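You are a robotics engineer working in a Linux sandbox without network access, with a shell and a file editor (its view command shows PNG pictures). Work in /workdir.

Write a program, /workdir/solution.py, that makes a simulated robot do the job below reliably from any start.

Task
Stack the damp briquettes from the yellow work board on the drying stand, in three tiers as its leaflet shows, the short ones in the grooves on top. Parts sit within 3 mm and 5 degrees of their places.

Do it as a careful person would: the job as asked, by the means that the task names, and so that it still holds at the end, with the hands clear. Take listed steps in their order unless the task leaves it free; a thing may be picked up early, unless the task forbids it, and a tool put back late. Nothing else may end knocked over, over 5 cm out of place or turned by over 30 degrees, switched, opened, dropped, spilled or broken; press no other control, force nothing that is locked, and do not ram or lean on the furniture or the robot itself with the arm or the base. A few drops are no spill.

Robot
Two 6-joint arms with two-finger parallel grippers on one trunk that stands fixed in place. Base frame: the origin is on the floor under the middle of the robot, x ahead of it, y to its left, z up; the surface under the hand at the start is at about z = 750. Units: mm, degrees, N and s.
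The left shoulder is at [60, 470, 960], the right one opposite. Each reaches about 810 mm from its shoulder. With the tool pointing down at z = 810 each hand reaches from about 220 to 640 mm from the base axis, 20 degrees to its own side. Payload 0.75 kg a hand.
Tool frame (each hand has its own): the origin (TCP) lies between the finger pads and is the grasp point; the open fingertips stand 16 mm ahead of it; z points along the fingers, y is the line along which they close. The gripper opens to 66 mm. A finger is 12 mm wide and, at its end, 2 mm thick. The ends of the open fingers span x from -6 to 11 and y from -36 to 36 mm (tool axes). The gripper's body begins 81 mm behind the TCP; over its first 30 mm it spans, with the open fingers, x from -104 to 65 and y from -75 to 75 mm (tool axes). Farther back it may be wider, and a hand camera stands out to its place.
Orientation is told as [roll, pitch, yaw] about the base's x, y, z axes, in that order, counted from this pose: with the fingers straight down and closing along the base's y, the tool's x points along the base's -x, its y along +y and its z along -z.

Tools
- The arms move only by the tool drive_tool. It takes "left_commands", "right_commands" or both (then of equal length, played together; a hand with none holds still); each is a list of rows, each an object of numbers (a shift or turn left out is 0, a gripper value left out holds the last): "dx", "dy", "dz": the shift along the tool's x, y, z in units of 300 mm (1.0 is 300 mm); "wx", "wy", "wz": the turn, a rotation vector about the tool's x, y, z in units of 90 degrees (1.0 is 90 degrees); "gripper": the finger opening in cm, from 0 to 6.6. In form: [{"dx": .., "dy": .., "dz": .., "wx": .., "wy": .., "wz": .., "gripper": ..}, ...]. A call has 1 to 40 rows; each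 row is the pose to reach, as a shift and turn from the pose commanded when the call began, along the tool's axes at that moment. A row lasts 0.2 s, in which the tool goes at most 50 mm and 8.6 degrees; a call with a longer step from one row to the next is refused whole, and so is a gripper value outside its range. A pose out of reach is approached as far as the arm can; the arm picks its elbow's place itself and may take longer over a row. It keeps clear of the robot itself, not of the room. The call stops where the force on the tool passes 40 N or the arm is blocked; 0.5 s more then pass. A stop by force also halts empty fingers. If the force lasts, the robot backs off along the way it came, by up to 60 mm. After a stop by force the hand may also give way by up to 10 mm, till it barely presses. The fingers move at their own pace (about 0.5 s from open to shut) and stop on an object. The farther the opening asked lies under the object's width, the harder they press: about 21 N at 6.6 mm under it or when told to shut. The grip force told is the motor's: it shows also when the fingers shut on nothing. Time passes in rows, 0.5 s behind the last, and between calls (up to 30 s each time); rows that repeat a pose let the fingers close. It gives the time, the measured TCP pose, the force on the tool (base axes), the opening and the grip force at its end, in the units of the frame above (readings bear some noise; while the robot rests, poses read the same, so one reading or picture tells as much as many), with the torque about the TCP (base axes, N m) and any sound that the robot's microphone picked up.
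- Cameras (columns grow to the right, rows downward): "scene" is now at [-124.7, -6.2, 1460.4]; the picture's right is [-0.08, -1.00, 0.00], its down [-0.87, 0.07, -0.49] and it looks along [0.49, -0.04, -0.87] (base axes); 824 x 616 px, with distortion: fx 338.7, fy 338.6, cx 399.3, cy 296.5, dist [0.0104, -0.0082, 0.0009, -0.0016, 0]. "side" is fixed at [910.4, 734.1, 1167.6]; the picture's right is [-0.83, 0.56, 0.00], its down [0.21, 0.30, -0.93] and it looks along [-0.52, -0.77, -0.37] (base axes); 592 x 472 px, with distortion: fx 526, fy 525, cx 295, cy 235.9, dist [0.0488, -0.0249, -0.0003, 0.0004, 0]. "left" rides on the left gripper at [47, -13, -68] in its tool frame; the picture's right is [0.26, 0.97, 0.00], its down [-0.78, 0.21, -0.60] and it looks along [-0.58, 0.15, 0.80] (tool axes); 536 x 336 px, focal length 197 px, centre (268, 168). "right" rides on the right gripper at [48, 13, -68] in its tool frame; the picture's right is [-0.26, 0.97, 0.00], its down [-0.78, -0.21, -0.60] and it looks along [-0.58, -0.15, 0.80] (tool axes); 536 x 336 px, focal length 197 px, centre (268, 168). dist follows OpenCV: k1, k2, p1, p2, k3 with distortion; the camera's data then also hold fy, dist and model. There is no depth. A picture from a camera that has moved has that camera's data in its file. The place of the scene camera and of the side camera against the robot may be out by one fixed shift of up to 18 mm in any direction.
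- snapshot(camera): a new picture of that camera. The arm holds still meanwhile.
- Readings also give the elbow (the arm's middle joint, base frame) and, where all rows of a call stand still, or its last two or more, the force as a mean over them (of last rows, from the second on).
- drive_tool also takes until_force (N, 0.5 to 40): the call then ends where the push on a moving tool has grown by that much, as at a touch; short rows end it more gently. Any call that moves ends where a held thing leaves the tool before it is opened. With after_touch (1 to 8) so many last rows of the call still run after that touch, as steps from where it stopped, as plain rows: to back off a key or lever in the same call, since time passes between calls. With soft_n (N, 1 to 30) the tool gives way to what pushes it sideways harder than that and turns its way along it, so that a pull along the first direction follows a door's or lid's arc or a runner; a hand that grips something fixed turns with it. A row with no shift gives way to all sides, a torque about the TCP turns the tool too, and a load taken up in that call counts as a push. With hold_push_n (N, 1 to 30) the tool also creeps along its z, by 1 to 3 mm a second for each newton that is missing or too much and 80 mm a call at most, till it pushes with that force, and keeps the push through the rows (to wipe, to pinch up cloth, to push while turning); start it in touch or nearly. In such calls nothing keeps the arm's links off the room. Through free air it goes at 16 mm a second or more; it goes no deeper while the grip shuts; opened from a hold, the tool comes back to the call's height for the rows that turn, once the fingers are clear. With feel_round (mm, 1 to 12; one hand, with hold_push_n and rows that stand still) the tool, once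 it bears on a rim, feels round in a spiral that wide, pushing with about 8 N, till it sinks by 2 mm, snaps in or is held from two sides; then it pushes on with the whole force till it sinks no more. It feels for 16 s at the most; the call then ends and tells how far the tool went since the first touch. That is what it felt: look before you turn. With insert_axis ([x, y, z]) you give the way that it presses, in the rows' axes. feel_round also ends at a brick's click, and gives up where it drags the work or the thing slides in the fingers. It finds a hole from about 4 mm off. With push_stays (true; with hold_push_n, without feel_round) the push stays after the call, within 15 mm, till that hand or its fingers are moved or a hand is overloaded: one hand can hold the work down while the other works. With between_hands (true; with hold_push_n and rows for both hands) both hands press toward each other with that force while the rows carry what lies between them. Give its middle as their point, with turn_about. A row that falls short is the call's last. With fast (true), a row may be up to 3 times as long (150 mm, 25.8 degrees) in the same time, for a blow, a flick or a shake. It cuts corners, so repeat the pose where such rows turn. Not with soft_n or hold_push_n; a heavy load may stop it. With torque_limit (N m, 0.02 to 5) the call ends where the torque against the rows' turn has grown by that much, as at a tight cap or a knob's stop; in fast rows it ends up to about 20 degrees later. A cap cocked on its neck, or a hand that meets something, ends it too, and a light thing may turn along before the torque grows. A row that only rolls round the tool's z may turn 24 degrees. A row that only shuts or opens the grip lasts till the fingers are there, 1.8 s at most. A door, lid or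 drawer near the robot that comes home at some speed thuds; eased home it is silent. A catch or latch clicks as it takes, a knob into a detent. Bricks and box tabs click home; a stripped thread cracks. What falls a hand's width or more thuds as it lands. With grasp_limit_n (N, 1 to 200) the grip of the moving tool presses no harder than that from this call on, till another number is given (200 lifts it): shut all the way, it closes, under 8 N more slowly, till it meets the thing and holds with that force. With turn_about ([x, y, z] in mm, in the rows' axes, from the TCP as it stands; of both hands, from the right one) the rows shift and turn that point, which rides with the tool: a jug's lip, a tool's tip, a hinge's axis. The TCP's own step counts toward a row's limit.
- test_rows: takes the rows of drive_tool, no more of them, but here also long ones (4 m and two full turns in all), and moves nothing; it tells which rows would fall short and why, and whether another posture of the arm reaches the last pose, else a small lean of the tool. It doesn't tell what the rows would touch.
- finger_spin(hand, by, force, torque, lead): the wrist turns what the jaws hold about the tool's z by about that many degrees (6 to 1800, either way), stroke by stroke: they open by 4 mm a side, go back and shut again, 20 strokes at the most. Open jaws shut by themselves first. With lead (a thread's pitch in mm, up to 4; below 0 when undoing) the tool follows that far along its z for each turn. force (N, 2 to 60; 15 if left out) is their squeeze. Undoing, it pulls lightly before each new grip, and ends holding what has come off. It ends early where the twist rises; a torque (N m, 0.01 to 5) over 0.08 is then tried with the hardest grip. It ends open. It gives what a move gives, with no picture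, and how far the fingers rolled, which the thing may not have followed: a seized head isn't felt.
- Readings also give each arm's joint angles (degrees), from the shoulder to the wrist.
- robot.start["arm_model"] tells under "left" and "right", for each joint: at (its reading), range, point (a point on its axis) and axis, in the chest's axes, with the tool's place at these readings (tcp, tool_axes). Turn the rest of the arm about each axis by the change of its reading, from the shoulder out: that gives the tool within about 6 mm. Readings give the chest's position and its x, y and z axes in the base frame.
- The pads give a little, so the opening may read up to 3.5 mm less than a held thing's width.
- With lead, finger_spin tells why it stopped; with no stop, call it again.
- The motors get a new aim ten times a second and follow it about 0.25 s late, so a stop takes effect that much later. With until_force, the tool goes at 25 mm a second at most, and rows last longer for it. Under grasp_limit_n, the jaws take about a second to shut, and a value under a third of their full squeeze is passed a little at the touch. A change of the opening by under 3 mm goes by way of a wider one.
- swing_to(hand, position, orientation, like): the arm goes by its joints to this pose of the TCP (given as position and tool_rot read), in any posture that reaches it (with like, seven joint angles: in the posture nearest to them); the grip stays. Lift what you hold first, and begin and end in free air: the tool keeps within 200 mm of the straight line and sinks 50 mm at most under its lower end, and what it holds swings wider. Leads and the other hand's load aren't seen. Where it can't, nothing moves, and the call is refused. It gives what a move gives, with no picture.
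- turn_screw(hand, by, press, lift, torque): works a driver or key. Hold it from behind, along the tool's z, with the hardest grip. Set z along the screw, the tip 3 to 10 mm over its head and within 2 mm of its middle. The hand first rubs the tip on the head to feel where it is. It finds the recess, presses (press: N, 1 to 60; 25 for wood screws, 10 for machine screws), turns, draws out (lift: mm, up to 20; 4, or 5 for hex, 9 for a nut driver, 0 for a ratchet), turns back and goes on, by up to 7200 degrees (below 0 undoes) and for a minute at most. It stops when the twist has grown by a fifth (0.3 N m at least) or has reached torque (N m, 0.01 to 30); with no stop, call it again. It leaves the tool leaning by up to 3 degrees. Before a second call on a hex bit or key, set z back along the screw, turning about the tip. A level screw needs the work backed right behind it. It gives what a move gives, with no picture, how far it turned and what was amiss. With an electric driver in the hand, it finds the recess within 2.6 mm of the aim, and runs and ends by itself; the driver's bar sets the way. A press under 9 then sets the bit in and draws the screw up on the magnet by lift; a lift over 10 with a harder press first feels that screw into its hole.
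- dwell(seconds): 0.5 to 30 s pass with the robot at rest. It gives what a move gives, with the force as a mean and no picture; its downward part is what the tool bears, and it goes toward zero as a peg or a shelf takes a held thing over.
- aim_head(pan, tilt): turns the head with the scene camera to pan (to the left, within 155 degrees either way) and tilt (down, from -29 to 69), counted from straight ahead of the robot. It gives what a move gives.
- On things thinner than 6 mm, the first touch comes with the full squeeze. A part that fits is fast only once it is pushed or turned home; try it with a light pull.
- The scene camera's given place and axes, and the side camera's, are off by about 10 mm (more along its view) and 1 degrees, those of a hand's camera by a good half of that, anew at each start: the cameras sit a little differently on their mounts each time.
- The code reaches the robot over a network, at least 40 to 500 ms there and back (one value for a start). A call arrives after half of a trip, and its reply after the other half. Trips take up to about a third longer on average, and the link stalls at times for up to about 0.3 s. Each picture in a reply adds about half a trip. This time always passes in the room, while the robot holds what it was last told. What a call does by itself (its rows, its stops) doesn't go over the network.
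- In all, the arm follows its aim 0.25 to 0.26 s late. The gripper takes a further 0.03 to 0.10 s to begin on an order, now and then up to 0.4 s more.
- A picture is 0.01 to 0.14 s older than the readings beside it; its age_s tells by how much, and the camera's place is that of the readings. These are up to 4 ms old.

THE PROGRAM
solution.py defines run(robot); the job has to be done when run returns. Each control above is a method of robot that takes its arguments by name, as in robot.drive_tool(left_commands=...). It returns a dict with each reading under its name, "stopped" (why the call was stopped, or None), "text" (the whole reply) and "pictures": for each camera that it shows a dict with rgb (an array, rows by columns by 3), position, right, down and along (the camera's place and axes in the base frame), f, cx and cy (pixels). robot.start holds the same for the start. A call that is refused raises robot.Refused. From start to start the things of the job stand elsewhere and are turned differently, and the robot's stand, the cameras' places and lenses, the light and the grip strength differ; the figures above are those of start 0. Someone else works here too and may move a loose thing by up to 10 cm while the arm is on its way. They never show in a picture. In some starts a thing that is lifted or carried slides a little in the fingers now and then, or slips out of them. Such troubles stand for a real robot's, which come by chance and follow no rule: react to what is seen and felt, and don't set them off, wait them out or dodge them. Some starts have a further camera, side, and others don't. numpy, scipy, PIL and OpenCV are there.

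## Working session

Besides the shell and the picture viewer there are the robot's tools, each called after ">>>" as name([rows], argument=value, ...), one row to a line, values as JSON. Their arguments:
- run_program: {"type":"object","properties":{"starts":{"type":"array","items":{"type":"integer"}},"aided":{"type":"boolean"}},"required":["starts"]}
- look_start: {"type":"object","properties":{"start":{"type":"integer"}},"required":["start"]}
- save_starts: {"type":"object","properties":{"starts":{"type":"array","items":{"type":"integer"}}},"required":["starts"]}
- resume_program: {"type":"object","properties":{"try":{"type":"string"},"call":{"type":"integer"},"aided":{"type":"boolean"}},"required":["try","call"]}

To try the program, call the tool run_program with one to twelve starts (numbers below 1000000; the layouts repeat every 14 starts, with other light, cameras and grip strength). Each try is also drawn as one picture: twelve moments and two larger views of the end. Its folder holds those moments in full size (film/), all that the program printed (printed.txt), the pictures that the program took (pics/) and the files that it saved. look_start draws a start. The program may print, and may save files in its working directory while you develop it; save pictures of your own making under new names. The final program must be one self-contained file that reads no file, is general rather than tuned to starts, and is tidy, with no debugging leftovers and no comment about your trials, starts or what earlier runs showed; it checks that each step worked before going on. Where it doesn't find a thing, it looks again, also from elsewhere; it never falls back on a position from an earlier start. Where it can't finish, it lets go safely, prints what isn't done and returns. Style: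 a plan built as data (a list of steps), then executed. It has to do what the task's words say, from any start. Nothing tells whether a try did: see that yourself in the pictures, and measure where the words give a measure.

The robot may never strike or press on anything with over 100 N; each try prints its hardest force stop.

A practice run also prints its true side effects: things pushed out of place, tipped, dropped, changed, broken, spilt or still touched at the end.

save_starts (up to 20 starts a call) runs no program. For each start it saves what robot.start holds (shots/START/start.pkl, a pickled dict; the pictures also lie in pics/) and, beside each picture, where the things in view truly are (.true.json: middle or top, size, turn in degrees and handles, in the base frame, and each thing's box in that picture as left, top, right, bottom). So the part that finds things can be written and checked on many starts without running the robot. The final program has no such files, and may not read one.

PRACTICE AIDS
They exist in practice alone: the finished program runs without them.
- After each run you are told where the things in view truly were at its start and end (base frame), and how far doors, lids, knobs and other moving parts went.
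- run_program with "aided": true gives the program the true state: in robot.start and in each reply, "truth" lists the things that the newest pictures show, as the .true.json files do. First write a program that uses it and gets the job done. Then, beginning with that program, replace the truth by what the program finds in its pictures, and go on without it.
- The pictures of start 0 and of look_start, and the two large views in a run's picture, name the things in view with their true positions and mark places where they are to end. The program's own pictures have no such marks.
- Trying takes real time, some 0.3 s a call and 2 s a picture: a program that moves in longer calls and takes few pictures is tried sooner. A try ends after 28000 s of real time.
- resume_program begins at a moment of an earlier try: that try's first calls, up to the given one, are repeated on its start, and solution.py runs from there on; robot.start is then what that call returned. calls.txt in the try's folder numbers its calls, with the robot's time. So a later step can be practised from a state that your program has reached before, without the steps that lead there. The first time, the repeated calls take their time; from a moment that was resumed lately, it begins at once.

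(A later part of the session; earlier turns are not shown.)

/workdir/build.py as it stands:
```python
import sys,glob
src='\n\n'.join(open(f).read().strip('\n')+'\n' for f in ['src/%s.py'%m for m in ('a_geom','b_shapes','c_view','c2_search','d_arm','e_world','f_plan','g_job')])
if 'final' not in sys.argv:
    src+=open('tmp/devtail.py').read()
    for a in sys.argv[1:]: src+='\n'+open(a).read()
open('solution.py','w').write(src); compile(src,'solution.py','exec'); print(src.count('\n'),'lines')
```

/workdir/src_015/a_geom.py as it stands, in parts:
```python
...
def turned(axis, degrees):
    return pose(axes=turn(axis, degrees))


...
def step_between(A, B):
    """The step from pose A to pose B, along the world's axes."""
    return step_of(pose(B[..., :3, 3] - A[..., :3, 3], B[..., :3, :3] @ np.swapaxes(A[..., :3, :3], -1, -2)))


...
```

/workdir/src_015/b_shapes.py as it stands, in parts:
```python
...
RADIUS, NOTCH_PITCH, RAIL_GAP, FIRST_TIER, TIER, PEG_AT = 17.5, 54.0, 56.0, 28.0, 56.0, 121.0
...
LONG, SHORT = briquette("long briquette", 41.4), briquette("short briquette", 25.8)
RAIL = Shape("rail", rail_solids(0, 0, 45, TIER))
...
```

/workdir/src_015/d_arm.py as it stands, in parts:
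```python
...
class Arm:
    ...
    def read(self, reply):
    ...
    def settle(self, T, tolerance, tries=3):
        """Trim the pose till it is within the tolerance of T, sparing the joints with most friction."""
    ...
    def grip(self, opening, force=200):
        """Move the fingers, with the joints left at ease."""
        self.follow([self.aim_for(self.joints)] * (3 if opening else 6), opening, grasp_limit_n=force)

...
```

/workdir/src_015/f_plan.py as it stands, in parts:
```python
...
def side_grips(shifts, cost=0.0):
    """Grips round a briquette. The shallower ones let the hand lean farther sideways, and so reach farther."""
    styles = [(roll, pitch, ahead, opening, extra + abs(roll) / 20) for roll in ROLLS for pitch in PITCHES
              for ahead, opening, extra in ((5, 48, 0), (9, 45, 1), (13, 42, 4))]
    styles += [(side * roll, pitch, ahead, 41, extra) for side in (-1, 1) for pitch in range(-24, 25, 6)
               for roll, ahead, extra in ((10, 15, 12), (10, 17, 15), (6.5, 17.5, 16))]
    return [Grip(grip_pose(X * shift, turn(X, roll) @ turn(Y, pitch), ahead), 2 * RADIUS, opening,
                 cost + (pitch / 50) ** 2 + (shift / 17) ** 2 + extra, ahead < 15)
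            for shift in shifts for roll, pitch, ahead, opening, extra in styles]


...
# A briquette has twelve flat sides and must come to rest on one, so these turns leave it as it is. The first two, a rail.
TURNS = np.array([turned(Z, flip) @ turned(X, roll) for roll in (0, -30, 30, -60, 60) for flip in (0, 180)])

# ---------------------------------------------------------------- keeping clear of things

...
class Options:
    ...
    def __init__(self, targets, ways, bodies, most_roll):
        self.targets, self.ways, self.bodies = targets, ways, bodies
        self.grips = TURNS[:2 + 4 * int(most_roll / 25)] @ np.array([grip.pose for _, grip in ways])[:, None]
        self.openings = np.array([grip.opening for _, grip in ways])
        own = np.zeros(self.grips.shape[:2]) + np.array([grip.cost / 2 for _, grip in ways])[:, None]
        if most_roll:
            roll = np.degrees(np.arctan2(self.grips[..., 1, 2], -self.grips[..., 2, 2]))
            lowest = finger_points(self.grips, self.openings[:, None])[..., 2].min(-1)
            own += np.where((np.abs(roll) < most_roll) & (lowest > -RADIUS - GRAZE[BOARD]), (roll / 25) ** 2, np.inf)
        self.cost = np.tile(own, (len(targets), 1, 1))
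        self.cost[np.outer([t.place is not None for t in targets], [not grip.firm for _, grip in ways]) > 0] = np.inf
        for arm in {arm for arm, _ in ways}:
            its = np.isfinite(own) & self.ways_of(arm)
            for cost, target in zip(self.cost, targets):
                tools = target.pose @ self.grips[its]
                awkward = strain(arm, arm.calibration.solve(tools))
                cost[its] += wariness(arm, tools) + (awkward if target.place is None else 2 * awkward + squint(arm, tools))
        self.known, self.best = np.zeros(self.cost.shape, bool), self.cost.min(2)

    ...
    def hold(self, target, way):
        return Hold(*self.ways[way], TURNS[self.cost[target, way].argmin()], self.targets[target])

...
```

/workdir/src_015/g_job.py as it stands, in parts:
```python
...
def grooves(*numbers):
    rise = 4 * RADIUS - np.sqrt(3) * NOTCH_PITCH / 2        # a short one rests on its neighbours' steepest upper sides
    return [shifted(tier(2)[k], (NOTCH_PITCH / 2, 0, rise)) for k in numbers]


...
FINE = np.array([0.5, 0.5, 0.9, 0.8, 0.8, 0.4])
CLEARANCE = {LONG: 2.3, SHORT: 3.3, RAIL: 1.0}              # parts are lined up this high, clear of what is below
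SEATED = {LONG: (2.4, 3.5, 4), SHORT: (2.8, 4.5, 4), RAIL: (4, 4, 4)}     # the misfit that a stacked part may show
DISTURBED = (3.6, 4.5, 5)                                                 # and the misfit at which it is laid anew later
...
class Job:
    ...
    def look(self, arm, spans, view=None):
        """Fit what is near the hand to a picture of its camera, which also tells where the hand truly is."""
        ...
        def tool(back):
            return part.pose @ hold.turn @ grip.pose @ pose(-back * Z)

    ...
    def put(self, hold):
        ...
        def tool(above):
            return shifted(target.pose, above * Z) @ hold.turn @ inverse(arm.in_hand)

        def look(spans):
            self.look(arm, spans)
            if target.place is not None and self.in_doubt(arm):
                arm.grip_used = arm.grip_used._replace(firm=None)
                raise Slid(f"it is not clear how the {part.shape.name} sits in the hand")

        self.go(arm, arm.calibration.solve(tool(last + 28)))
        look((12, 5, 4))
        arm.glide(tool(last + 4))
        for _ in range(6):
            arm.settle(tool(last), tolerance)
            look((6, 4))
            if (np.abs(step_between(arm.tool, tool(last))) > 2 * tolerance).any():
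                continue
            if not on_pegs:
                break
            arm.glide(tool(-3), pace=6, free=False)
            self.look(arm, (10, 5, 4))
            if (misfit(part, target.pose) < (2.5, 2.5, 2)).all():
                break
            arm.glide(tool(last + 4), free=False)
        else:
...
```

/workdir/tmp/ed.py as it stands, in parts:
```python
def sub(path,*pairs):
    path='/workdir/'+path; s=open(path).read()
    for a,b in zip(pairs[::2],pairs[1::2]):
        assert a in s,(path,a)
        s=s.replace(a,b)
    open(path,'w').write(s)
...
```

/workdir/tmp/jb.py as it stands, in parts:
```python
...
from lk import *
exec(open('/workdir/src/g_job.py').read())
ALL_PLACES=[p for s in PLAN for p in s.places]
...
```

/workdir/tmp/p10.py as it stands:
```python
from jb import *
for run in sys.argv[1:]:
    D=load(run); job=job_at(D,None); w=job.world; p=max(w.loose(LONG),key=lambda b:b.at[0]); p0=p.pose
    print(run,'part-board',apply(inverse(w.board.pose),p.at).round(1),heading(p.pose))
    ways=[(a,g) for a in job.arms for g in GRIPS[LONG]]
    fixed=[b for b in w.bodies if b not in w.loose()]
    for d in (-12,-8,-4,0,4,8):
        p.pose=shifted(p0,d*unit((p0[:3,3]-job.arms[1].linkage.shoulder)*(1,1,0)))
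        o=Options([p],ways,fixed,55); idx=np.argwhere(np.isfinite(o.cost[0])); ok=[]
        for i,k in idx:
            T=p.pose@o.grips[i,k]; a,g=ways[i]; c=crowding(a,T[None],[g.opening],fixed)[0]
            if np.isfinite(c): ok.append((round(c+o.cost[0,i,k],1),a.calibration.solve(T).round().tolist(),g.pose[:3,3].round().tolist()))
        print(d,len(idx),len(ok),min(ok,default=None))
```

```bash
cd /workdir/tmp && export OMP_NUM_THREADS=1 && python3 - <<'E'
exec(open('ed.py').read())
sub('src/f_plan.py','''        self.grips = TURNS[:2 + 4 * int(most_roll / 25)] @ np.array([grip.pose for _, grip in ways])[:, None]
''','''        in_groove = any(t.shape is SHORT and t.place is not None for t in targets)
        self.turns = turned(X, GROOVE_ROLL * in_groove) @ TURNS[:2 + 4 * int(most_roll / 25)]
        self.grips = self.turns @ np.array([grip.pose for _, grip in ways])[:, None]
''','TURNS[self.cost[target, way].argmin()]','self.turns[self.cost[target, way].argmin()]',
'''for flip in (0, 180)])
''','''for flip in (0, 180)])
GROOVE_ROLL = 15     # rolled by half a side, a short one bears on its neighbours' edges and does not wedge them apart
''',
'''cost + (pitch / 50) ** 2 + (shift / 17) ** 2 + extra, ahead < 15)''','''cost + (pitch / 50) ** 2 + (shift / (17 if ahead < 15 else 8)) ** 2 + extra, ahead < 15)''')
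sub('src/g_job.py','''    rise = 4 * RADIUS - np.sqrt(3) * NOTCH_PITCH / 2        # a short one rests on its neighbours' steepest upper sides
''','''    rise = np.sqrt(2) * RADIUS * (1 + 1 / np.cos(np.radians(GROOVE_ROLL))) - NOTCH_PITCH / 2
''','CLEARANCE = {LONG: 2.3, SHORT: 3.3, RAIL: 1.0}','CLEARANCE = {LONG: 1.6, SHORT: 2.0, RAIL: 1.0}',
'LONG: (2.4, 3.5, 4)','LONG: (2.1, 3.5, 4)',
'''        for _ in range(6):
            arm.settle(tool(last), tolerance)
            look((6, 4))
            if (np.abs(step_between(arm.tool, tool(last))) > 2 * tolerance).any():
''','''        for leeway in np.linspace(1.4, 2.6, 7):
            arm.settle(tool(last), tolerance)
            look((6, 4))
            if (np.abs(step_between(arm.tool, tool(last))) > leeway * tolerance).any():
''')
E
python3 p10.py 014_start46; sed -i 's/job_at(D,None)/job_at(D,int(os.environ.get("C",0)) or None)/; 1a import os' p10.py; C=440 python3 p10.py 015_start60;  (timeout 500 python3 p1.py 0 2 4 6 8 10 12 > p1a.txt 2>&1 &  timeout 500 python3 p1.py 1 3 5 7 9 11 13 > p1b.txt 2>&1; wait); cat p1a.txt p1b.txt | sed -E 's/\[[^]]*\] [^]]*\]/S/g' | cut -c1-220
```

```text
014_start46 part-board [ 229.3 -244.8    8.2] -59.119719293559164
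-12 162 21 (np.float64(18.4), [25.0, 77.0, 38.0, -27.0, 18.0, 108.0], [1.0, 3.0, 15.0])
-8 123 29 (np.float64(18.9), [25.0, 78.0, 35.0, -25.0, 19.0, 106.0], [1.0, 3.0, 15.0])
-4 80 28 (np.float64(17.7), [25.0, 80.0, 30.0, 11.0, 24.0, -109.0], [34.0, -3.0, 13.0])
0 45 20 (np.float64(20.9), [25.0, 80.0, 31.0, -22.0, 21.0, 103.0], [0.0, 3.0, 17.0])
4 12 3 (np.float64(25.2), [24.0, 80.0, 34.0, -1.0, 14.0, -97.0], [6.0, -2.0, 17.0])
8 2 2 (np.float64(31.7), [26.0, 80.0, 33.0, -6.0, 15.0, 88.0], [-28.0, 2.0, 18.0])
015_start60 part-board [ 225.9 -243.1    8.2] -59.822936985646784
-12 178 30 (np.float64(16.6), [25.0, 80.0, 27.0, 6.0, 32.0, -103.0], [34.0, 3.0, 13.0])
-8 144 42 (np.float64(14.9), [23.0, 78.0, 34.0, 14.0, 22.0, -112.0], [19.0, -3.0, 13.0])
-4 105 44 (np.float64(16.1), [23.0, 80.0, 31.0, 13.0, 23.0, -111.0], [19.0, -3.0, 13.0])
0 64 34 (np.float64(19.7), [23.0, 80.0, 31.0, -2.0, 20.0, 83.0], [2.0, 3.0, 15.0])
4 21 10 (np.float64(22.3), [25.0, 80.0, 31.0, -6.0, 21.0, 87.0], [-13.0, 3.0, 17.0])
8 7 6 (np.float64(25.9), [23.0, 80.0, 33.0, 23.0, 16.0, -121.0], [19.0, -2.0, 17.0])
0: l l l l | l l | l l r r | l S | r r S r | r r S | 22s max 6.3
2: l r l l | l l | l r l l | l l | r r r S | r r S | 11s max 4.4
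4: l l r l | l l | l l r l | S S | r r r S | r r S | 24s max 10.2
6: l r l l | l l | l r l r | l S | r l r r | r r r | 12s max 6.6
8: l r l l | l l | r l l r | l S | l r r S | r r r | 16s max 5.8
10: l l l l | l l | r r l l | l l | r r S r | r r none | 18s max 5.9
12: l l l r | l l | l l r l | l S | r r r S | r r r | 15s max 6.8
1: l l l l | l l | l l r l | l l | r r r S | r r S | 37s max 10.8
3: l l l l | l l | l l l r | l l | r l S S | r S S | 21s max 6.3
5: l r l l | l l | l l r l | l l | r r r S | r r none | 9s max 4.4
7: l l l l | l l | l r r r | l l | r l r S | r r S | 22s max 9.3
9: r l r l | l l | l r l r | l l | l l r r | r r r | 10s max 3.6
11: l l l l | l l | l l l r | l l | r l S BLOCKED S | l S S | 19s max 5.1
13: l r l l | l l | l r l l | l S | r r r S | r r S | 16s max 6.9
```

View /workdir/runs/015_start63/film.png

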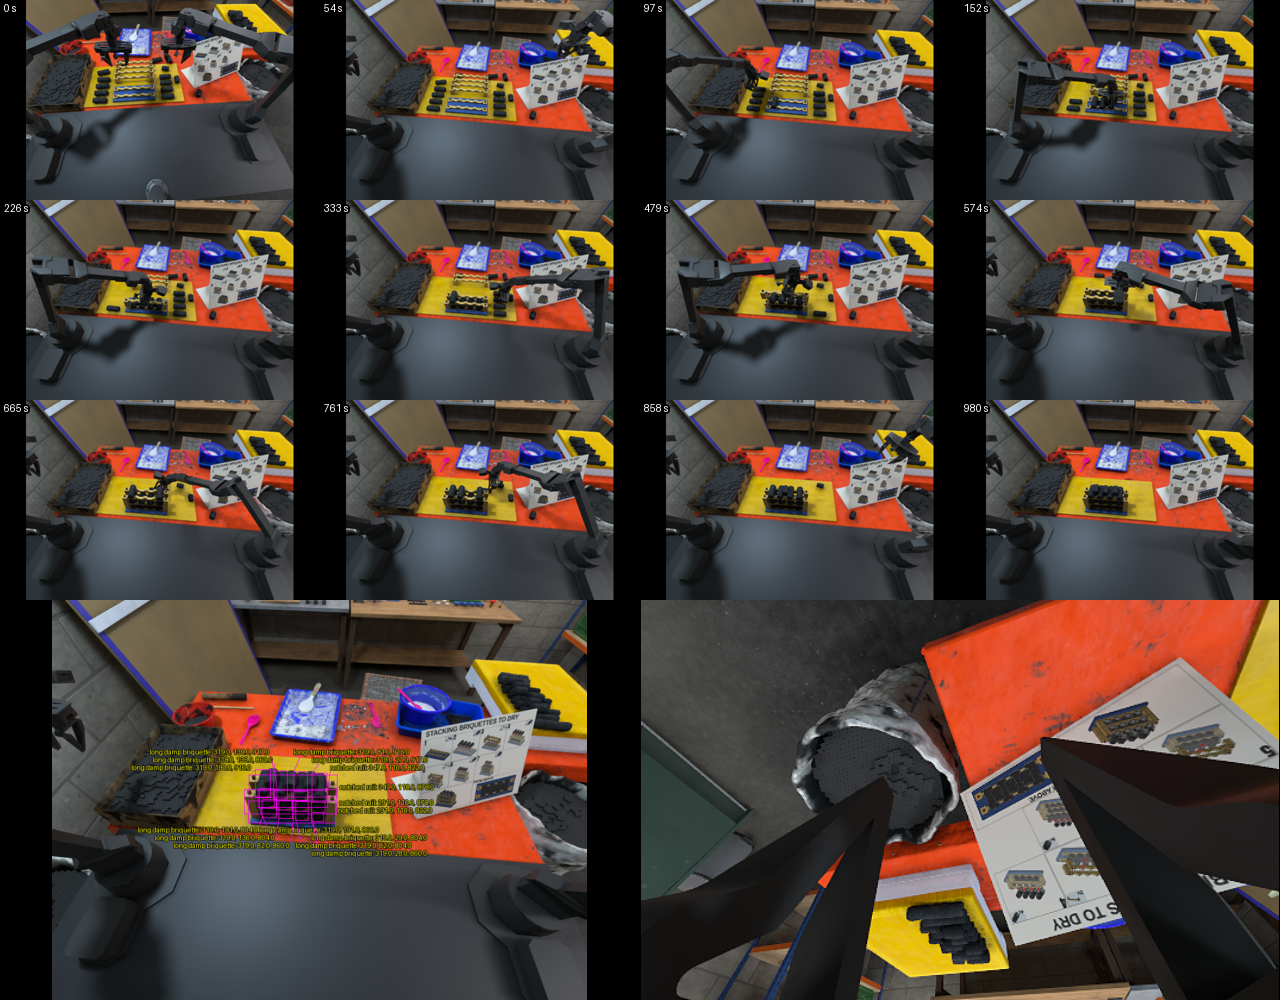

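```bash
cd /workdir && python3 build.py && rm -rf src_016 && cp -r src src_016
```

```text
1879 lines
```

>>> run_program(starts=[70,71,73,74,75,77,78,79,80,81,82,83], aided=true)

```text
start 70: the program ran to its end; ended at 1073 s after 530 calls; force stops 0; side effects: none; picture: runs/016_start70/film.png
truly, at the start (base frame, mm): long damp briquette middle [274.0, 329.0, 776.0], turned -92.0 degrees; long damp briquette middle [330.0, 329.0, 776.0], turned 90.0 degrees; long damp briquette middle [386.0, 329.0, 776.0], turned -88.0 degrees; long damp briquette middle [442.0, 329.0, 776.0], turned -91.0 degrees; notched rail middle [423.0, 109.0, 794.0], turned -90.0 degrees; notched rail middle [470.0, 109.0, 794.0], turned -90.0 degrees; long damp briquette middle [498.0, 329.0, 776.0], turned 91.0 degrees; long damp briquette middle [554.0, 329.0, 776.0], turned -92.0 degrees; long damp briquette middle [274.0, -111.0, 776.0], turned -90.0 degrees; long damp briquette middle [330.0, -111.0, 776.0], turned 92.0 degrees; notched rail middle [557.0, 113.0, 794.0], turned -88.0 degrees; notched rail middle [641.0, -24.0, 785.0], turned -91.0 degrees; long damp briquette middle [386.0, -111.0, 776.0], turned -91.0 degrees; long damp briquette middle [305.0, -321.0, 767.0], turned -68.0 degrees; long damp briquette middle [498.0, -111.0, 776.0], turned 88.0 degrees; long damp briquette middle [554.0, -111.0, 776.0], turned -90.0 degrees
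truly, at the end (base frame, mm): long damp briquette middle [319.0, 135.0, 860.0], turned -179.0 degrees; long damp briquette middle [320.0, 136.0, 804.0], turned -179.0 degrees; long damp briquette middle [319.0, 190.0, 804.0], turned 1.0 degrees; long damp briquette middle [319.0, 82.0, 804.0], turned 1.0 degrees; notched rail middle [291.0, 109.0, 822.0], turned -90.0 degrees; notched rail middle [347.0, 109.0, 822.0], turned -90.0 degrees; long damp briquette middle [319.0, 28.0, 804.0], turned -179.0 degrees; long damp briquette middle [318.0, 190.0, 860.0], turned 0.0 degrees; long damp briquette middle [319.0, 190.0, 916.0], turned -180.0 degrees; long damp briquette middle [319.0, 136.0, 916.0], turned 0.0 degrees; notched rail middle [290.0, 109.0, 878.0], turned 90.0 degrees; notched rail middle [347.0, 109.0, 878.0], turned -90.0 degrees; long damp briquette middle [319.0, 82.0, 860.0], turned -179.0 degrees; long damp briquette middle [320.0, 28.0, 860.0], turned 1.0 degrees; long damp briquette middle [319.0, 28.0, 916.0], turned 0.0 degrees; long damp briquette middle [318.0, 82.0, 916.0], turned 180.0 degrees
530 All briquettes are stacked.

start 71: the program ran to its end; ended at 1189 s after 607 calls; force stops 0; side effects: none; picture: runs/016_start71/film.png
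truly, at the start (base frame, mm): long damp briquette middle [324.0, 329.0, 776.0], turned -92.0 degrees; long damp briquette middle [380.0, 329.0, 776.0], turned 90.0 degrees; long damp briquette middle [436.0, 329.0, 776.0], turned -88.0 degrees; long damp briquette middle [492.0, 329.0, 776.0], turned -91.0 degrees; notched rail middle [473.0, 109.0, 794.0], turned -90.0 degrees; notched rail middle [520.0, 109.0, 794.0], turned -90.0 degrees; long damp briquette middle [548.0, 329.0, 776.0], turned 91.0 degrees; long damp briquette middle [604.0, 329.0, 776.0], turned -92.0 degrees; long damp briquette middle [324.0, -111.0, 776.0], turned -90.0 degrees; long damp briquette middle [380.0, -111.0, 776.0], turned 92.0 degrees; notched rail middle [567.0, 109.0, 794.0], turned -90.0 degrees; notched rail middle [614.0, 109.0, 794.0], turned -90.0 degrees; long damp briquette middle [436.0, -111.0, 776.0], turned -91.0 degrees; long damp briquette middle [492.0, -111.0, 776.0], turned -89.0 degrees; long damp briquette middle [712.0, -149.0, 767.0], turned 172.0 degrees; long damp briquette middle [604.0, -111.0, 776.0], turned -90.0 degrees
truly, at the end (base frame, mm): long damp briquette middle [370.0, 190.0, 804.0], turned 1.0 degrees; long damp briquette middle [369.0, 136.0, 804.0], turned -180.0 degrees; long damp briquette middle [369.0, 82.0, 804.0], turned 0.0 degrees; long damp briquette middle [369.0, 189.0, 860.0], turned 0.0 degrees; notched rail middle [341.0, 108.0, 822.0], turned -90.0 degrees; notched rail middle [398.0, 109.0, 822.0], turned 90.0 degrees; long damp briquette middle [368.0, 28.0, 804.0], turned -180.0 degrees; long damp briquette middle [369.0, 136.0, 860.0], turned 0.0 degrees; long damp briquette middle [369.0, 83.0, 860.0],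 turned 0.0 degrees; long damp briquette middle [369.0, 189.0, 916.0], turned -180.0 degrees; notched rail middle [341.0, 108.0, 878.0], turned 90.0 degrees; notched rail middle [398.0, 108.0, 878.0], turned -90.0 degrees; long damp briquette middle [369.0, 25.0, 917.0], turned -180.0 degrees; long damp briquette middle [368.0, 27.0, 860.0], turned -179.0 degrees; long damp briquette middle [369.0, 82.0, 916.0], turned 1.0 degrees; long damp briquette middle [369.0, 136.0, 916.0], turned -179.0 degrees
419 third tier: the long briquette does not sit in its place
570 outer grooves: it is not clear how the short briquette sits in the hand
607 All briquettes are stacked.

start 73: the program ran to its end; ended at 941 s after 573 calls; force stops 0; side effects: none; picture: runs/016_start73/film.png
truly, at the start (base frame, mm): long damp briquette middle [252.0, 430.0, 776.0], turned -81.0 degrees; long damp briquette middle [330.0, 379.0, 776.0], turned 90.0 degrees; long damp briquette middle [386.0, 379.0, 776.0], turned -88.0 degrees; long damp briquette middle [424.0, 438.0, 776.0], turned -89.0 degrees; notched rail middle [423.0, 159.0, 794.0], turned -90.0 degrees; notched rail middle [470.0, 159.0, 794.0], turned -90.0 degrees; long damp briquette middle [498.0, 379.0, 776.0], turned 91.0 degrees; long damp briquette middle [554.0, 379.0, 776.0], turned -92.0 degrees; long damp briquette middle [274.0, -61.0, 776.0], turned -90.0 degrees; long damp briquette middle [330.0, -61.0, 776.0], turned 92.0 degrees; notched rail middle [517.0, 159.0, 794.0], turned -90.0 degrees; notched rail middle [580.0, 175.0, 794.0], turned 93.0 degrees; long damp briquette middle [386.0, -61.0, 776.0], turned -91.0 degrees; long damp briquette middle [442.0, -61.0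, 776.0], turned -89.0 degrees; long damp briquette middle [498.0, -61.0, 776.0], turned 88.0 degrees; long damp briquette middle [665.0, -75.0, 767.0], turned -31.0 degrees
truly, at the end (base frame, mm): long damp briquette middle [318.0, 132.0, 860.0], turned -179.0 degrees; long damp briquette middle [319.0, 240.0, 804.0], turned -180.0 degrees; long damp briquette middle [318.0, 186.0, 804.0], turned 1.0 degrees; long damp briquette middle [320.0, 240.0, 860.0], turned 1.0 degrees; notched rail middle [290.0, 159.0, 822.0], turned -90.0 degrees; notched rail middle [347.0, 159.0, 822.0], turned -90.0 degrees; long damp briquette middle [318.0, 132.0, 804.0], turned -179.0 degrees; long damp briquette middle [320.0, 78.0, 804.0], turned 0.0 degrees; long damp briquette middle [319.0, 186.0, 860.0], turned 1.0 degrees; long damp briquette middle [318.0, 241.0, 916.0], turned -180.0 degrees; notched rail middle [291.0, 160.0, 878.0], turned -90.0 degrees; notched rail middle [346.0, 159.0, 878.0], turned -90.0 degrees; long damp briquette middle [318.0, 186.0, 916.0], turned 1.0 degrees; long damp briquette middle [319.0, 79.0, 860.0], turned -179.0 degrees; long damp briquette middle [319.0, 78.0, 916.0], turned 0.0 degrees; long damp briquette middle [319.0, 132.0, 916.0], turned 0.0 degrees
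573 All briquettes are stacked.

start 74: the program ran to its end; ended at 1253 s after 675 calls; force stops 0; side effects: none; picture: runs/016_start74/film.png
truly, at the start (base frame, mm): long damp briquette middle [346.0, 293.0, 776.0], turned 79.0 degrees; long damp briquette middle [430.0, 279.0, 776.0], turned 90.0 degrees; long damp briquette middle [486.0, 279.0, 776.0], turned -88.0 degrees; long damp briquette middle [542.0, 279.0, 776.0], turned -91.0 degrees; notched rail middle [523.0, 59.0, 794.0], turned -90.0 degrees; notched rail middle [570.0, 59.0, 794.0], turned -90.0 degrees; long damp briquette middle [598.0, 279.0, 776.0], turned 91.0 degrees; long damp briquette middle [654.0, 279.0, 776.0], turned -92.0 degrees; long damp briquette middle [374.0, -161.0, 776.0], turned -90.0 degrees; long damp briquette middle [430.0, -161.0, 776.0], turned 92.0 degrees; notched rail middle [617.0, 59.0, 794.0], turned -90.0 degrees; notched rail middle [664.0, 59.0, 794.0], turned -90.0 degrees; long damp briquette middle [486.0, -161.0, 776.0], turned -91.0 degrees; long damp briquette middle [558.0, -148.0, 776.0], turned -152.0 degrees; long damp briquette middle [739.0, -181.0, 767.0], turned -60.0 degrees; long damp briquette middle [654.0, -161.0, 776.0], turned -90.0 degrees
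truly, at the end (base frame, mm): long damp briquette middle [419.0, 140.0, 860.0], turned -179.0 degrees; long damp briquette middle [419.0, 140.0, 804.0], turned -179.0 degrees; long damp briquette middle [419.0, 86.0, 804.0], turned 1.0 degrees; long damp briquette middle [420.0, 32.0, 804.0], turned 1.0 degrees; notched rail middle [447.0, 59.0, 822.0], turned -90.0 degrees; notched rail middle [391.0, 58.0, 822.0], turned -90.0 degrees; long damp briquette middle [419.0, 86.0, 860.0], turned -179.0 degrees; long damp briquette middle [419.0, 32.0, 860.0], turned 1.0 degrees; long damp briquette middle [419.0, -22.0, 804.0], turned 1.0 degrees; long damp briquette middle [420.0, 87.0, 916.0], turned 0.0 degrees; notched rail middle [391.0, 59.0, 878.0], turned 90.0 degrees; notched rail middle [447.0, 59.0, 878.0], turned 90.0 degrees; long damp briquette middle [419.0, -23.0, 916.0], turned -179.0 degrees; long damp briquette middle [419.0, -22.0, 860.0], turned -179.0 degrees; long damp briquette middle [420.0, 140.0, 916.0], turned 0.0 degrees; long damp briquette middle [419.0, 32.0, 916.0], turned -180.0 degrees
675 All briquettes are stacked.

start 75: the program ran to its end; ended at 1111 s after 618 calls; force stops 0; side effects: none; picture: runs/016_start75/film.png
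truly, at the start (base frame, mm): long damp briquette middle [274.0, 279.0, 776.0], turned -92.0 degrees; long damp briquette middle [330.0, 279.0, 776.0], turned 90.0 degrees; long damp briquette middle [386.0, 279.0, 776.0], turned -88.0 degrees; long damp briquette middle [442.0, 279.0, 776.0], turned -91.0 degrees; notched rail middle [423.0, 59.0, 794.0], turned -90.0 degrees; notched rail middle [470.0, 59.0, 794.0], turned -90.0 degrees; long damp briquette middle [498.0, 279.0, 776.0], turned 91.0 degrees; long damp briquette middle [554.0, 279.0, 776.0], turned -92.0 degrees; long damp briquette middle [279.0, -236.0, 776.0], turned 3.0 degrees; long damp briquette middle [264.0, -147.0, 776.0], turned -20.0 degrees; notched rail middle [517.0, 59.0, 794.0], turned -90.0 degrees; notched rail middle [564.0, 59.0, 794.0], turned -90.0 degrees; long damp briquette middle [386.0, -161.0, 776.0], turned -91.0 degrees; long damp briquette middle [442.0, -161.0, 776.0], turned -89.0 degrees; long damp briquette middle [521.0, -158.0, 776.0], turned 148.0 degrees; long damp briquette middle [680.0, -166.0, 767.0], turned -127.0 degrees
truly, at the end (base frame, mm): long damp briquette middle [318.0, 32.0, 860.0], turned -179.0 degrees; long damp briquette middle [319.0, 139.0, 804.0], turned -179.0 degrees; long damp briquette middle [318.0, 86.0, 804.0], turned 1.0 degrees; long damp briquette middle [319.0, 33.0, 804.0], turned 1.0 degrees; notched rail middle [291.0, 59.0, 822.0], turned -90.0 degrees; notched rail middle [348.0, 59.0, 822.0], turned 90.0 degrees; long damp briquette middle [318.0, 140.0, 860.0], turned -179.0 degrees; long damp briquette middle [319.0, 86.0, 860.0], turned 1.0 degrees; long damp briquette middle [318.0, -22.0, 804.0], turned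 0.0 degrees; long damp briquette middle [319.0, 31.0, 916.0], turned -179.0 degrees; notched rail middle [291.0, 58.0, 878.0], turned 90.0 degrees; notched rail middle [347.0, 58.0, 878.0], turned -90.0 degrees; long damp briquette middle [319.0, 87.0, 916.0], turned 0.0 degrees; long damp briquette middle [319.0, -22.0, 860.0], turned -180.0 degrees; long damp briquette middle [319.0, -22.0, 916.0], turned -179.0 degrees; long damp briquette middle [319.0, 140.0, 916.0], turned -180.0 degrees
432 middle groove: the right hand's picture does not show what was expected
439 middle groove: the right hand's picture does not show what was expected
472 outer grooves: the right hand's picture does not show what was expected
480 outer grooves: the right hand's picture does not show what was expected
486 outer grooves: the right hand's picture does not show what was expected
494 outer grooves: the right hand's picture does not show what was expected
500 outer grooves: the right hand's picture does not show what was expected
508 outer grooves: the right hand's picture does not show what was expected
514 outer grooves: the right hand's picture does not show what was expected
618 All briquettes are stacked.

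start 77: the program ran to its end; ended at 1068 s after 550 calls; force stops 0; side effects: none; picture: runs/016_start77/film.png
truly, at the start (base frame, mm): long damp briquette middle [274.0, 329.0, 776.0], turned -92.0 degrees; long damp briquette middle [330.0, 329.0, 776.0], turned 90.0 degrees; long damp briquette middle [386.0, 329.0, 776.0], turned -88.0 degrees; long damp briquette middle [442.0, 329.0, 776.0], turned -91.0 degrees; notched rail middle [423.0, 109.0, 794.0], turned -90.0 degrees; notched rail middle [470.0, 109.0, 794.0], turned -90.0 degrees; long damp briquette middle [610.0, 213.0, 767.0], turned 92.0 degrees; long damp briquette middle [513.0, 341.0, 776.0], turned 103.0 degrees; long damp briquette middle [274.0, -111.0, 776.0], turned -90.0 degrees; long damp briquette middle [330.0, -111.0, 776.0], turned 92.0 degrees; notched rail middle [517.0, 109.0, 794.0], turned -90.0 degrees; notched rail middle [564.0, 109.0, 794.0], turned -90.0 degrees; long damp briquette middle [386.0, -111.0, 776.0], turned -91.0 degrees; long damp briquette middle [442.0, -111.0, 776.0], turned -89.0 degrees; long damp briquette middle [629.0, -64.0, 767.0], turned -79.0 degrees; long damp briquette middle [622.0, -166.0, 772.0], turned 6.0 degrees
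truly, at the end (base frame, mm): long damp briquette middle [319.0, 136.0, 804.0], turned 0.0 degrees; long damp briquette middle [318.0, 190.0, 860.0], turned 1.0 degrees; long damp briquette middle [320.0, 83.0, 804.0], turned 1.0 degrees; long damp briquette middle [319.0, 28.0, 804.0], turned 1.0 degrees; notched rail middle [291.0, 109.0, 822.0], turned -90.0 degrees; notched rail middle [347.0, 109.0, 822.0], turned -90.0 degrees; long damp briquette middle [318.0, 190.0, 916.0], turned -179.0 degrees; long damp briquette middle [319.0, 190.0, 804.0], turned -179.0 degrees; long damp briquette middle [320.0, 27.0, 916.0], turned -179.0 degrees; long damp briquette middle [319.0, 136.0, 860.0], turned 0.0 degrees; notched rail middle [291.0, 109.0, 878.0], turned 90.0 degrees; notched rail middle [347.0, 109.0, 878.0], turned 90.0 degrees; long damp briquette middle [319.0, 28.0, 860.0], turned -179.0 degrees; long damp briquette middle [320.0, 81.0, 860.0], turned 180.0 degrees; long damp briquette middle [319.0, 82.0, 916.0], turned -180.0 degrees; long damp briquette middle [319.0, 137.0, 916.0], turned -179.0 degrees
550 All briquettes are stacked.

start 78: the program ran to its end; ended at 960 s after 544 calls; force stops 0; side effects: none; picture: runs/016_start78/film.png
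truly, at the start (base frame, mm): long damp briquette middle [274.0, 279.0, 776.0], turned -92.0 degrees; long damp briquette middle [330.0, 279.0, 776.0], turned 90.0 degrees; long damp briquette middle [386.0, 279.0, 776.0], turned -88.0 degrees; long damp briquette middle [428.0, 335.0, 776.0], turned -100.0 degrees; notched rail middle [423.0, 59.0, 794.0], turned -90.0 degrees; notched rail middle [470.0, 59.0, 794.0], turned -90.0 degrees; long damp briquette middle [579.0, 191.0, 776.0], turned 165.0 degrees; long damp briquette middle [511.0, 276.0, 776.0], turned 136.0 degrees; long damp briquette middle [274.0, -161.0, 776.0], turned -90.0 degrees; long damp briquette middle [265.0, -359.0, 767.0], turned 75.0 degrees; notched rail middle [517.0, 59.0, 794.0], turned -90.0 degrees; notched rail middle [611.0, 0.0, 785.0], turned -88.0 degrees; long damp briquette middle [310.0, -126.0, 776.0], turned -92.0 degrees; long damp briquette middle [407.0, -147.0, 776.0], turned 59.0 degrees; long damp briquette middle [498.0, -161.0, 776.0], turned 88.0 degrees; long damp briquette middle [554.0, -161.0, 776.0], turned -90.0 degrees
truly, at the end (base frame, mm): long damp briquette middle [319.0, 86.0, 860.0], turned 179.0 degrees; long damp briquette middle [320.0, 86.0, 804.0], turned -179.0 degrees; long damp briquette middle [320.0, 33.0, 804.0], turned 1.0 degrees; long damp briquette middle [321.0, 140.0, 860.0], turned 0.0 degrees; notched rail middle [291.0, 60.0, 822.0], turned -90.0 degrees; notched rail middle [347.0, 59.0, 822.0], turned 90.0 degrees; long damp briquette middle [318.0, 141.0, 916.0], turned 179.0 degrees; long damp briquette middle [319.0, 140.0, 804.0], turned -179.0 degrees; long damp briquette middle [317.0, 33.0, 916.0], turned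 179.0 degrees; long damp briquette middle [320.0, 32.0, 860.0], turned 179.0 degrees; notched rail middle [291.0, 61.0, 878.0], turned 90.0 degrees; notched rail middle [347.0, 58.0, 878.0], turned 90.0 degrees; long damp briquette middle [318.0, 86.0, 916.0], turned -180.0 degrees; long damp briquette middle [319.0, -22.0, 804.0], turned 1.0 degrees; long damp briquette middle [321.0, -21.0, 860.0], turned -1.0 degrees; long damp briquette middle [319.0, -22.0, 916.0], turned 179.0 degrees
544 All briquettes are stacked.

start 79: the program ran to its end; ended at 954 s after 524 calls; force stops 0; side effects: none; picture: runs/016_start79/film.png
truly, at the start (base frame, mm): long damp briquette middle [245.0, 261.0, 776.0], turned 86.0 degrees; long damp briquette middle [330.0, 229.0, 776.0], turned 90.0 degrees; long damp briquette middle [386.0, 229.0, 776.0], turned -88.0 degrees; long damp briquette middle [442.0, 229.0, 776.0], turned -91.0 degrees; notched rail middle [423.0, 9.0, 794.0], turned -90.0 degrees; notched rail middle [470.0, 9.0, 794.0], turned -90.0 degrees; long damp briquette middle [498.0, 229.0, 776.0], turned 91.0 degrees; long damp briquette middle [561.0, 238.0, 776.0], turned 76.0 degrees; long damp briquette middle [274.0, -211.0, 776.0], turned -90.0 degrees; long damp briquette middle [330.0, -211.0, 776.0], turned 92.0 degrees; notched rail middle [517.0, 9.0, 794.0], turned -90.0 degrees; notched rail middle [564.0, 9.0, 794.0], turned -90.0 degrees; long damp briquette middle [386.0, -211.0, 776.0], turned -91.0 degrees; long damp briquette middle [442.0, -211.0, 776.0], turned -89.0 degrees; long damp briquette middle [658.0, -224.0, 767.0], turned -2.0 degrees; long damp briquette middle [615.0, -14.0, 767.0],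 turned -80.0 degrees
truly, at the end (base frame, mm): long damp briquette middle [318.0, 90.0, 916.0], turned -179.0 degrees; long damp briquette middle [319.0, 91.0, 804.0], turned -179.0 degrees; long damp briquette middle [318.0, 35.0, 804.0], turned 1.0 degrees; long damp briquette middle [319.0, 35.0, 860.0], turned -179.0 degrees; notched rail middle [291.0, 8.0, 822.0], turned -90.0 degrees; notched rail middle [348.0, 9.0, 822.0], turned -90.0 degrees; long damp briquette middle [319.0, 90.0, 860.0], turned 1.0 degrees; long damp briquette middle [318.0, 36.0, 916.0], turned -180.0 degrees; long damp briquette middle [319.0, -72.0, 804.0], turned -180.0 degrees; long damp briquette middle [321.0, -17.0, 804.0], turned 0.0 degrees; notched rail middle [348.0, 8.0, 878.0], turned -90.0 degrees; notched rail middle [291.0, 8.0, 878.0], turned -90.0 degrees; long damp briquette middle [319.0, -18.0, 860.0], turned 1.0 degrees; long damp briquette middle [319.0, -72.0, 860.0], turned -180.0 degrees; long damp briquette middle [318.0, -72.0, 916.0], turned -179.0 degrees; long damp briquette middle [318.0, -18.0, 916.0], turned -179.0 degrees
228 second tier: the long briquette does not sit in its place
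524 All briquettes are stacked.

start 80: the program ran to its end; ended at 904 s after 512 calls; force stops 0; side effects: none; picture: runs/016_start80/film.png
truly, at the start (base frame, mm): long damp briquette middle [274.0, 329.0, 776.0], turned -92.0 degrees; long damp briquette middle [330.0, 329.0, 776.0], turned 90.0 degrees; long damp briquette middle [386.0, 329.0, 776.0], turned -88.0 degrees; long damp briquette middle [442.0, 329.0, 776.0], turned -91.0 degrees; notched rail middle [423.0, 109.0, 794.0], turned -90.0 degrees; notched rail middle [470.0, 109.0, 794.0], turned -90.0 degrees; long damp briquette middle [485.0, 329.0, 776.0], turned -87.0 degrees; long damp briquette middle [552.0, 349.0, 776.0], turned 62.0 degrees; long damp briquette middle [292.0, -112.0, 776.0], turned -162.0 degrees; long damp briquette middle [280.0, -314.0, 767.0], turned -40.0 degrees; notched rail middle [517.0, 109.0, 794.0], turned -90.0 degrees; notched rail middle [564.0, 109.0, 794.0], turned -90.0 degrees; long damp briquette middle [386.0, -111.0, 776.0], turned -91.0 degrees; long damp briquette middle [442.0, -111.0, 776.0], turned -89.0 degrees; long damp briquette middle [498.0, -111.0, 776.0], turned 88.0 degrees; long damp briquette middle [670.0, -163.0, 767.0], turned 65.0 degrees
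truly, at the end (base frame, mm): long damp briquette middle [319.0, 29.0, 804.0], turned 1.0 degrees; long damp briquette middle [320.0, 136.0, 804.0], turned -179.0 degrees; long damp briquette middle [319.0, 190.0, 804.0], turned 1.0 degrees; long damp briquette middle [319.0, 136.0, 860.0], turned 1.0 degrees; notched rail middle [290.0, 109.0, 822.0], turned -90.0 degrees; notched rail middle [347.0, 109.0, 822.0], turned -90.0 degrees; long damp briquette middle [319.0, 190.0, 860.0], turned 1.0 degrees; long damp briquette middle [319.0, 82.0, 804.0], turned -179.0 degrees; long damp briquette middle [318.0, 136.0, 916.0], turned -180.0 degrees; long damp briquette middle [320.0, 28.0, 860.0], turned -178.0 degrees; notched rail middle [290.0, 109.0, 878.0], turned 90.0 degrees; notched rail middle [347.0, 109.0, 878.0], turned 90.0 degrees; long damp briquette middle [318.0, 190.0, 916.0], turned -180.0 degrees; long damp briquette middle [319.0, 82.0, 860.0], turned -179.0 degrees; long damp briquette middle [319.0, 28.0, 916.0], turned -1.0 degrees; long damp briquette middle [319.0, 82.0, 916.0], turned -1.0 degrees
512 All briquettes are stacked.

start 81: the program ran to its end; ended at 955 s after 573 calls; force stops 0; side effects: none; picture: runs/016_start81/film.png
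truly, at the start (base frame, mm): long damp briquette middle [262.0, 420.0, 776.0], turned -94.0 degrees; long damp briquette middle [330.0, 379.0, 776.0], turned 90.0 degrees; long damp briquette middle [386.0, 379.0, 776.0], turned -88.0 degrees; long damp briquette middle [442.0, 379.0, 776.0], turned -91.0 degrees; notched rail middle [423.0, 159.0, 794.0], turned -90.0 degrees; notched rail middle [470.0, 159.0, 794.0], turned -90.0 degrees; long damp briquette middle [498.0, 379.0, 776.0], turned 91.0 degrees; long damp briquette middle [556.0, 424.0, 776.0], turned -114.0 degrees; long damp briquette middle [274.0, -61.0, 776.0], turned -90.0 degrees; long damp briquette middle [330.0, -61.0, 776.0], turned 92.0 degrees; notched rail middle [517.0, 159.0, 794.0], turned -90.0 degrees; notched rail middle [564.0, 159.0, 794.0], turned -90.0 degrees; long damp briquette middle [386.0, -61.0, 776.0], turned -91.0 degrees; long damp briquette middle [442.0, -61.0, 776.0], turned -89.0 degrees; long damp briquette middle [498.0, -61.0, 776.0], turned 88.0 degrees; long damp briquette middle [679.0, -72.0, 767.0], turned 166.0 degrees
truly, at the end (base frame, mm): long damp briquette middle [318.0, 187.0, 860.0], turned -180.0 degrees; long damp briquette middle [318.0, 186.0, 804.0], turned -179.0 degrees; long damp briquette middle [319.0, 240.0, 804.0], turned 1.0 degrees; long damp briquette middle [317.0, 133.0, 804.0], turned 1.0 degrees; notched rail middle [291.0, 159.0, 822.0], turned -90.0 degrees; notched rail middle [346.0, 159.0, 822.0], turned -90.0 degrees; long damp briquette middle [319.0, 79.0, 804.0], turned -179.0 degrees; long damp briquette middle [318.0, 241.0, 860.0], turned -180.0 degrees; long damp briquette middle [319.0, 132.0, 860.0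], turned 1.0 degrees; long damp briquette middle [318.0, 240.0, 916.0], turned -179.0 degrees; notched rail middle [290.0, 159.0, 878.0], turned 90.0 degrees; notched rail middle [346.0, 160.0, 878.0], turned 90.0 degrees; long damp briquette middle [320.0, 78.0, 916.0], turned 0.0 degrees; long damp briquette middle [319.0, 78.0, 860.0], turned -179.0 degrees; long damp briquette middle [319.0, 187.0, 916.0], turned 0.0 degrees; long damp briquette middle [318.0, 131.0, 916.0], turned 0.0 degrees
436 third tier: the long briquette does not sit in its place
498 outer grooves: it is not clear how the short briquette sits in the hand
573 All briquettes are stacked.

start 82: the program ran to its end; ended at 1224 s after 646 calls; force stops 0; side effects: none; picture: runs/016_start82/film.png
truly, at the start (base frame, mm): long damp briquette middle [324.0, 279.0, 776.0], turned -92.0 degrees; long damp briquette middle [380.0, 279.0, 776.0], turned 90.0 degrees; long damp briquette middle [436.0, 279.0, 776.0], turned -88.0 degrees; long damp briquette middle [492.0, 279.0, 776.0], turned -91.0 degrees; notched rail middle [473.0, 59.0, 794.0], turned -90.0 degrees; notched rail middle [520.0, 59.0, 794.0], turned -90.0 degrees; long damp briquette middle [548.0, 279.0, 776.0], turned 91.0 degrees; long damp briquette middle [604.0, 279.0, 776.0], turned -92.0 degrees; long damp briquette middle [324.0, -161.0, 776.0], turned -90.0 degrees; long damp briquette middle [380.0, -161.0, 776.0], turned 92.0 degrees; notched rail middle [567.0, 59.0, 794.0], turned -90.0 degrees; notched rail middle [599.0, 19.0, 794.0], turned -89.0 degrees; long damp briquette middle [436.0, -161.0, 776.0], turned -91.0 degrees; long damp briquette middle [492.0, -161.0, 776.0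], turned -89.0 degrees; long damp briquette middle [548.0, -161.0, 776.0], turned 88.0 degrees; long damp briquette middle [692.0, -159.0, 767.0], turned -117.0 degrees
truly, at the end (base frame, mm): long damp briquette middle [368.0, 140.0, 804.0], turned 0.0 degrees; long damp briquette middle [369.0, 86.0, 804.0], turned -179.0 degrees; long damp briquette middle [370.0, 32.0, 804.0], turned 1.0 degrees; long damp briquette middle [369.0, 86.0, 860.0], turned -180.0 degrees; notched rail middle [341.0, 58.0, 822.0], turned -90.0 degrees; notched rail middle [398.0, 59.0, 822.0], turned -90.0 degrees; long damp briquette middle [369.0, 32.0, 860.0], turned -180.0 degrees; long damp briquette middle [369.0, 140.0, 860.0], turned -179.0 degrees; long damp briquette middle [369.0, -22.0, 804.0], turned -180.0 degrees; long damp briquette middle [370.0, -24.0, 916.0], turned 2.0 degrees; notched rail middle [341.0, 58.0, 878.0], turned -90.0 degrees; notched rail middle [398.0, 59.0, 878.0], turned 90.0 degrees; long damp briquette middle [368.0, 84.0, 916.0], turned -179.0 degrees; long damp briquette middle [368.0, -22.0, 860.0], turned -179.0 degrees; long damp briquette middle [367.0, 31.0, 916.0], turned 1.0 degrees; long damp briquette middle [368.0, 141.0, 916.0], turned 0.0 degrees
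189 second tier: the long briquette does not sit in its place
498 third tier: the long briquette is not where it seemed to be
525 third tier: the long briquette does not sit in its place
596 outer grooves: the right arm has no free way
610 outer grooves: it is not clear how the short briquette sits in the hand
646 All briquettes are stacked.

start 83: the program ran to its end; ended at 976 s after 576 calls; force stops 0; side effects: none; picture: runs/016_start83/film.png
truly, at the start (base frame, mm): long damp briquette middle [274.0, 279.0, 776.0], turned -92.0 degrees; long damp briquette middle [330.0, 279.0, 776.0], turned 90.0 degrees; long damp briquette middle [386.0, 279.0, 776.0], turned -88.0 degrees; long damp briquette middle [442.0, 279.0, 776.0], turned -91.0 degrees; notched rail middle [423.0, 59.0, 794.0], turned -90.0 degrees; notched rail middle [470.0, 59.0, 794.0], turned -90.0 degrees; long damp briquette middle [498.0, 279.0, 776.0], turned 91.0 degrees; long damp briquette middle [554.0, 279.0, 776.0], turned -92.0 degrees; long damp briquette middle [274.0, -161.0, 776.0], turned -90.0 degrees; long damp briquette middle [330.0, -161.0, 776.0], turned 92.0 degrees; notched rail middle [517.0, 59.0, 794.0], turned -90.0 degrees; notched rail middle [637.0, 77.0, 763.0], turned -95.0 degrees; long damp briquette middle [386.0, -161.0, 776.0], turned -91.0 degrees; long damp briquette middle [442.0, -161.0, 776.0], turned -89.0 degrees; long damp briquette middle [498.0, -161.0, 776.0], turned 88.0 degrees; long damp briquette middle [621.0, -174.0, 772.0], turned -151.0 degrees
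truly, at the end (base frame, mm): long damp briquette middle [319.0, 32.0, 860.0], turned -180.0 degrees; long damp briquette middle [319.0, 141.0, 804.0], turned -179.0 degrees; long damp briquette middle [320.0, 86.0, 804.0], turned 1.0 degrees; long damp briquette middle [319.0, 32.0, 804.0], turned 1.0 degrees; notched rail middle [290.0, 60.0, 822.0], turned -90.0 degrees; notched rail middle [347.0, 58.0, 822.0], turned 90.0 degrees; long damp briquette middle [319.0, 140.0, 860.0], turned -179.0 degrees; long damp briquette middle [319.0, 85.0, 860.0], turned 0.0 degrees; long damp briquette middle [319.0, -23.0, 804.0], turned -179.0 degrees; long damp briquette middle [319.0, 32.0, 916.0], turned 0.0 degrees; notched rail middle [291.0, 59.0, 878.0], turned 90.0 degrees; notched rail middle [347.0, 58.0, 878.0], turned 90.0 degrees; long damp briquette middle [319.0, 86.0, 916.0], turned 0.0 degrees; long damp briquette middle [319.0, -22.0, 860.0], turned -180.0 degrees; long damp briquette middle [319.0, -22.0, 916.0], turned 1.0 degrees; long damp briquette middle [319.0, 139.0, 916.0], turned -179.0 degrees
541 outer grooves: it is not clear how the short briquette sits in the hand
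576 All briquettes are stacked.
```

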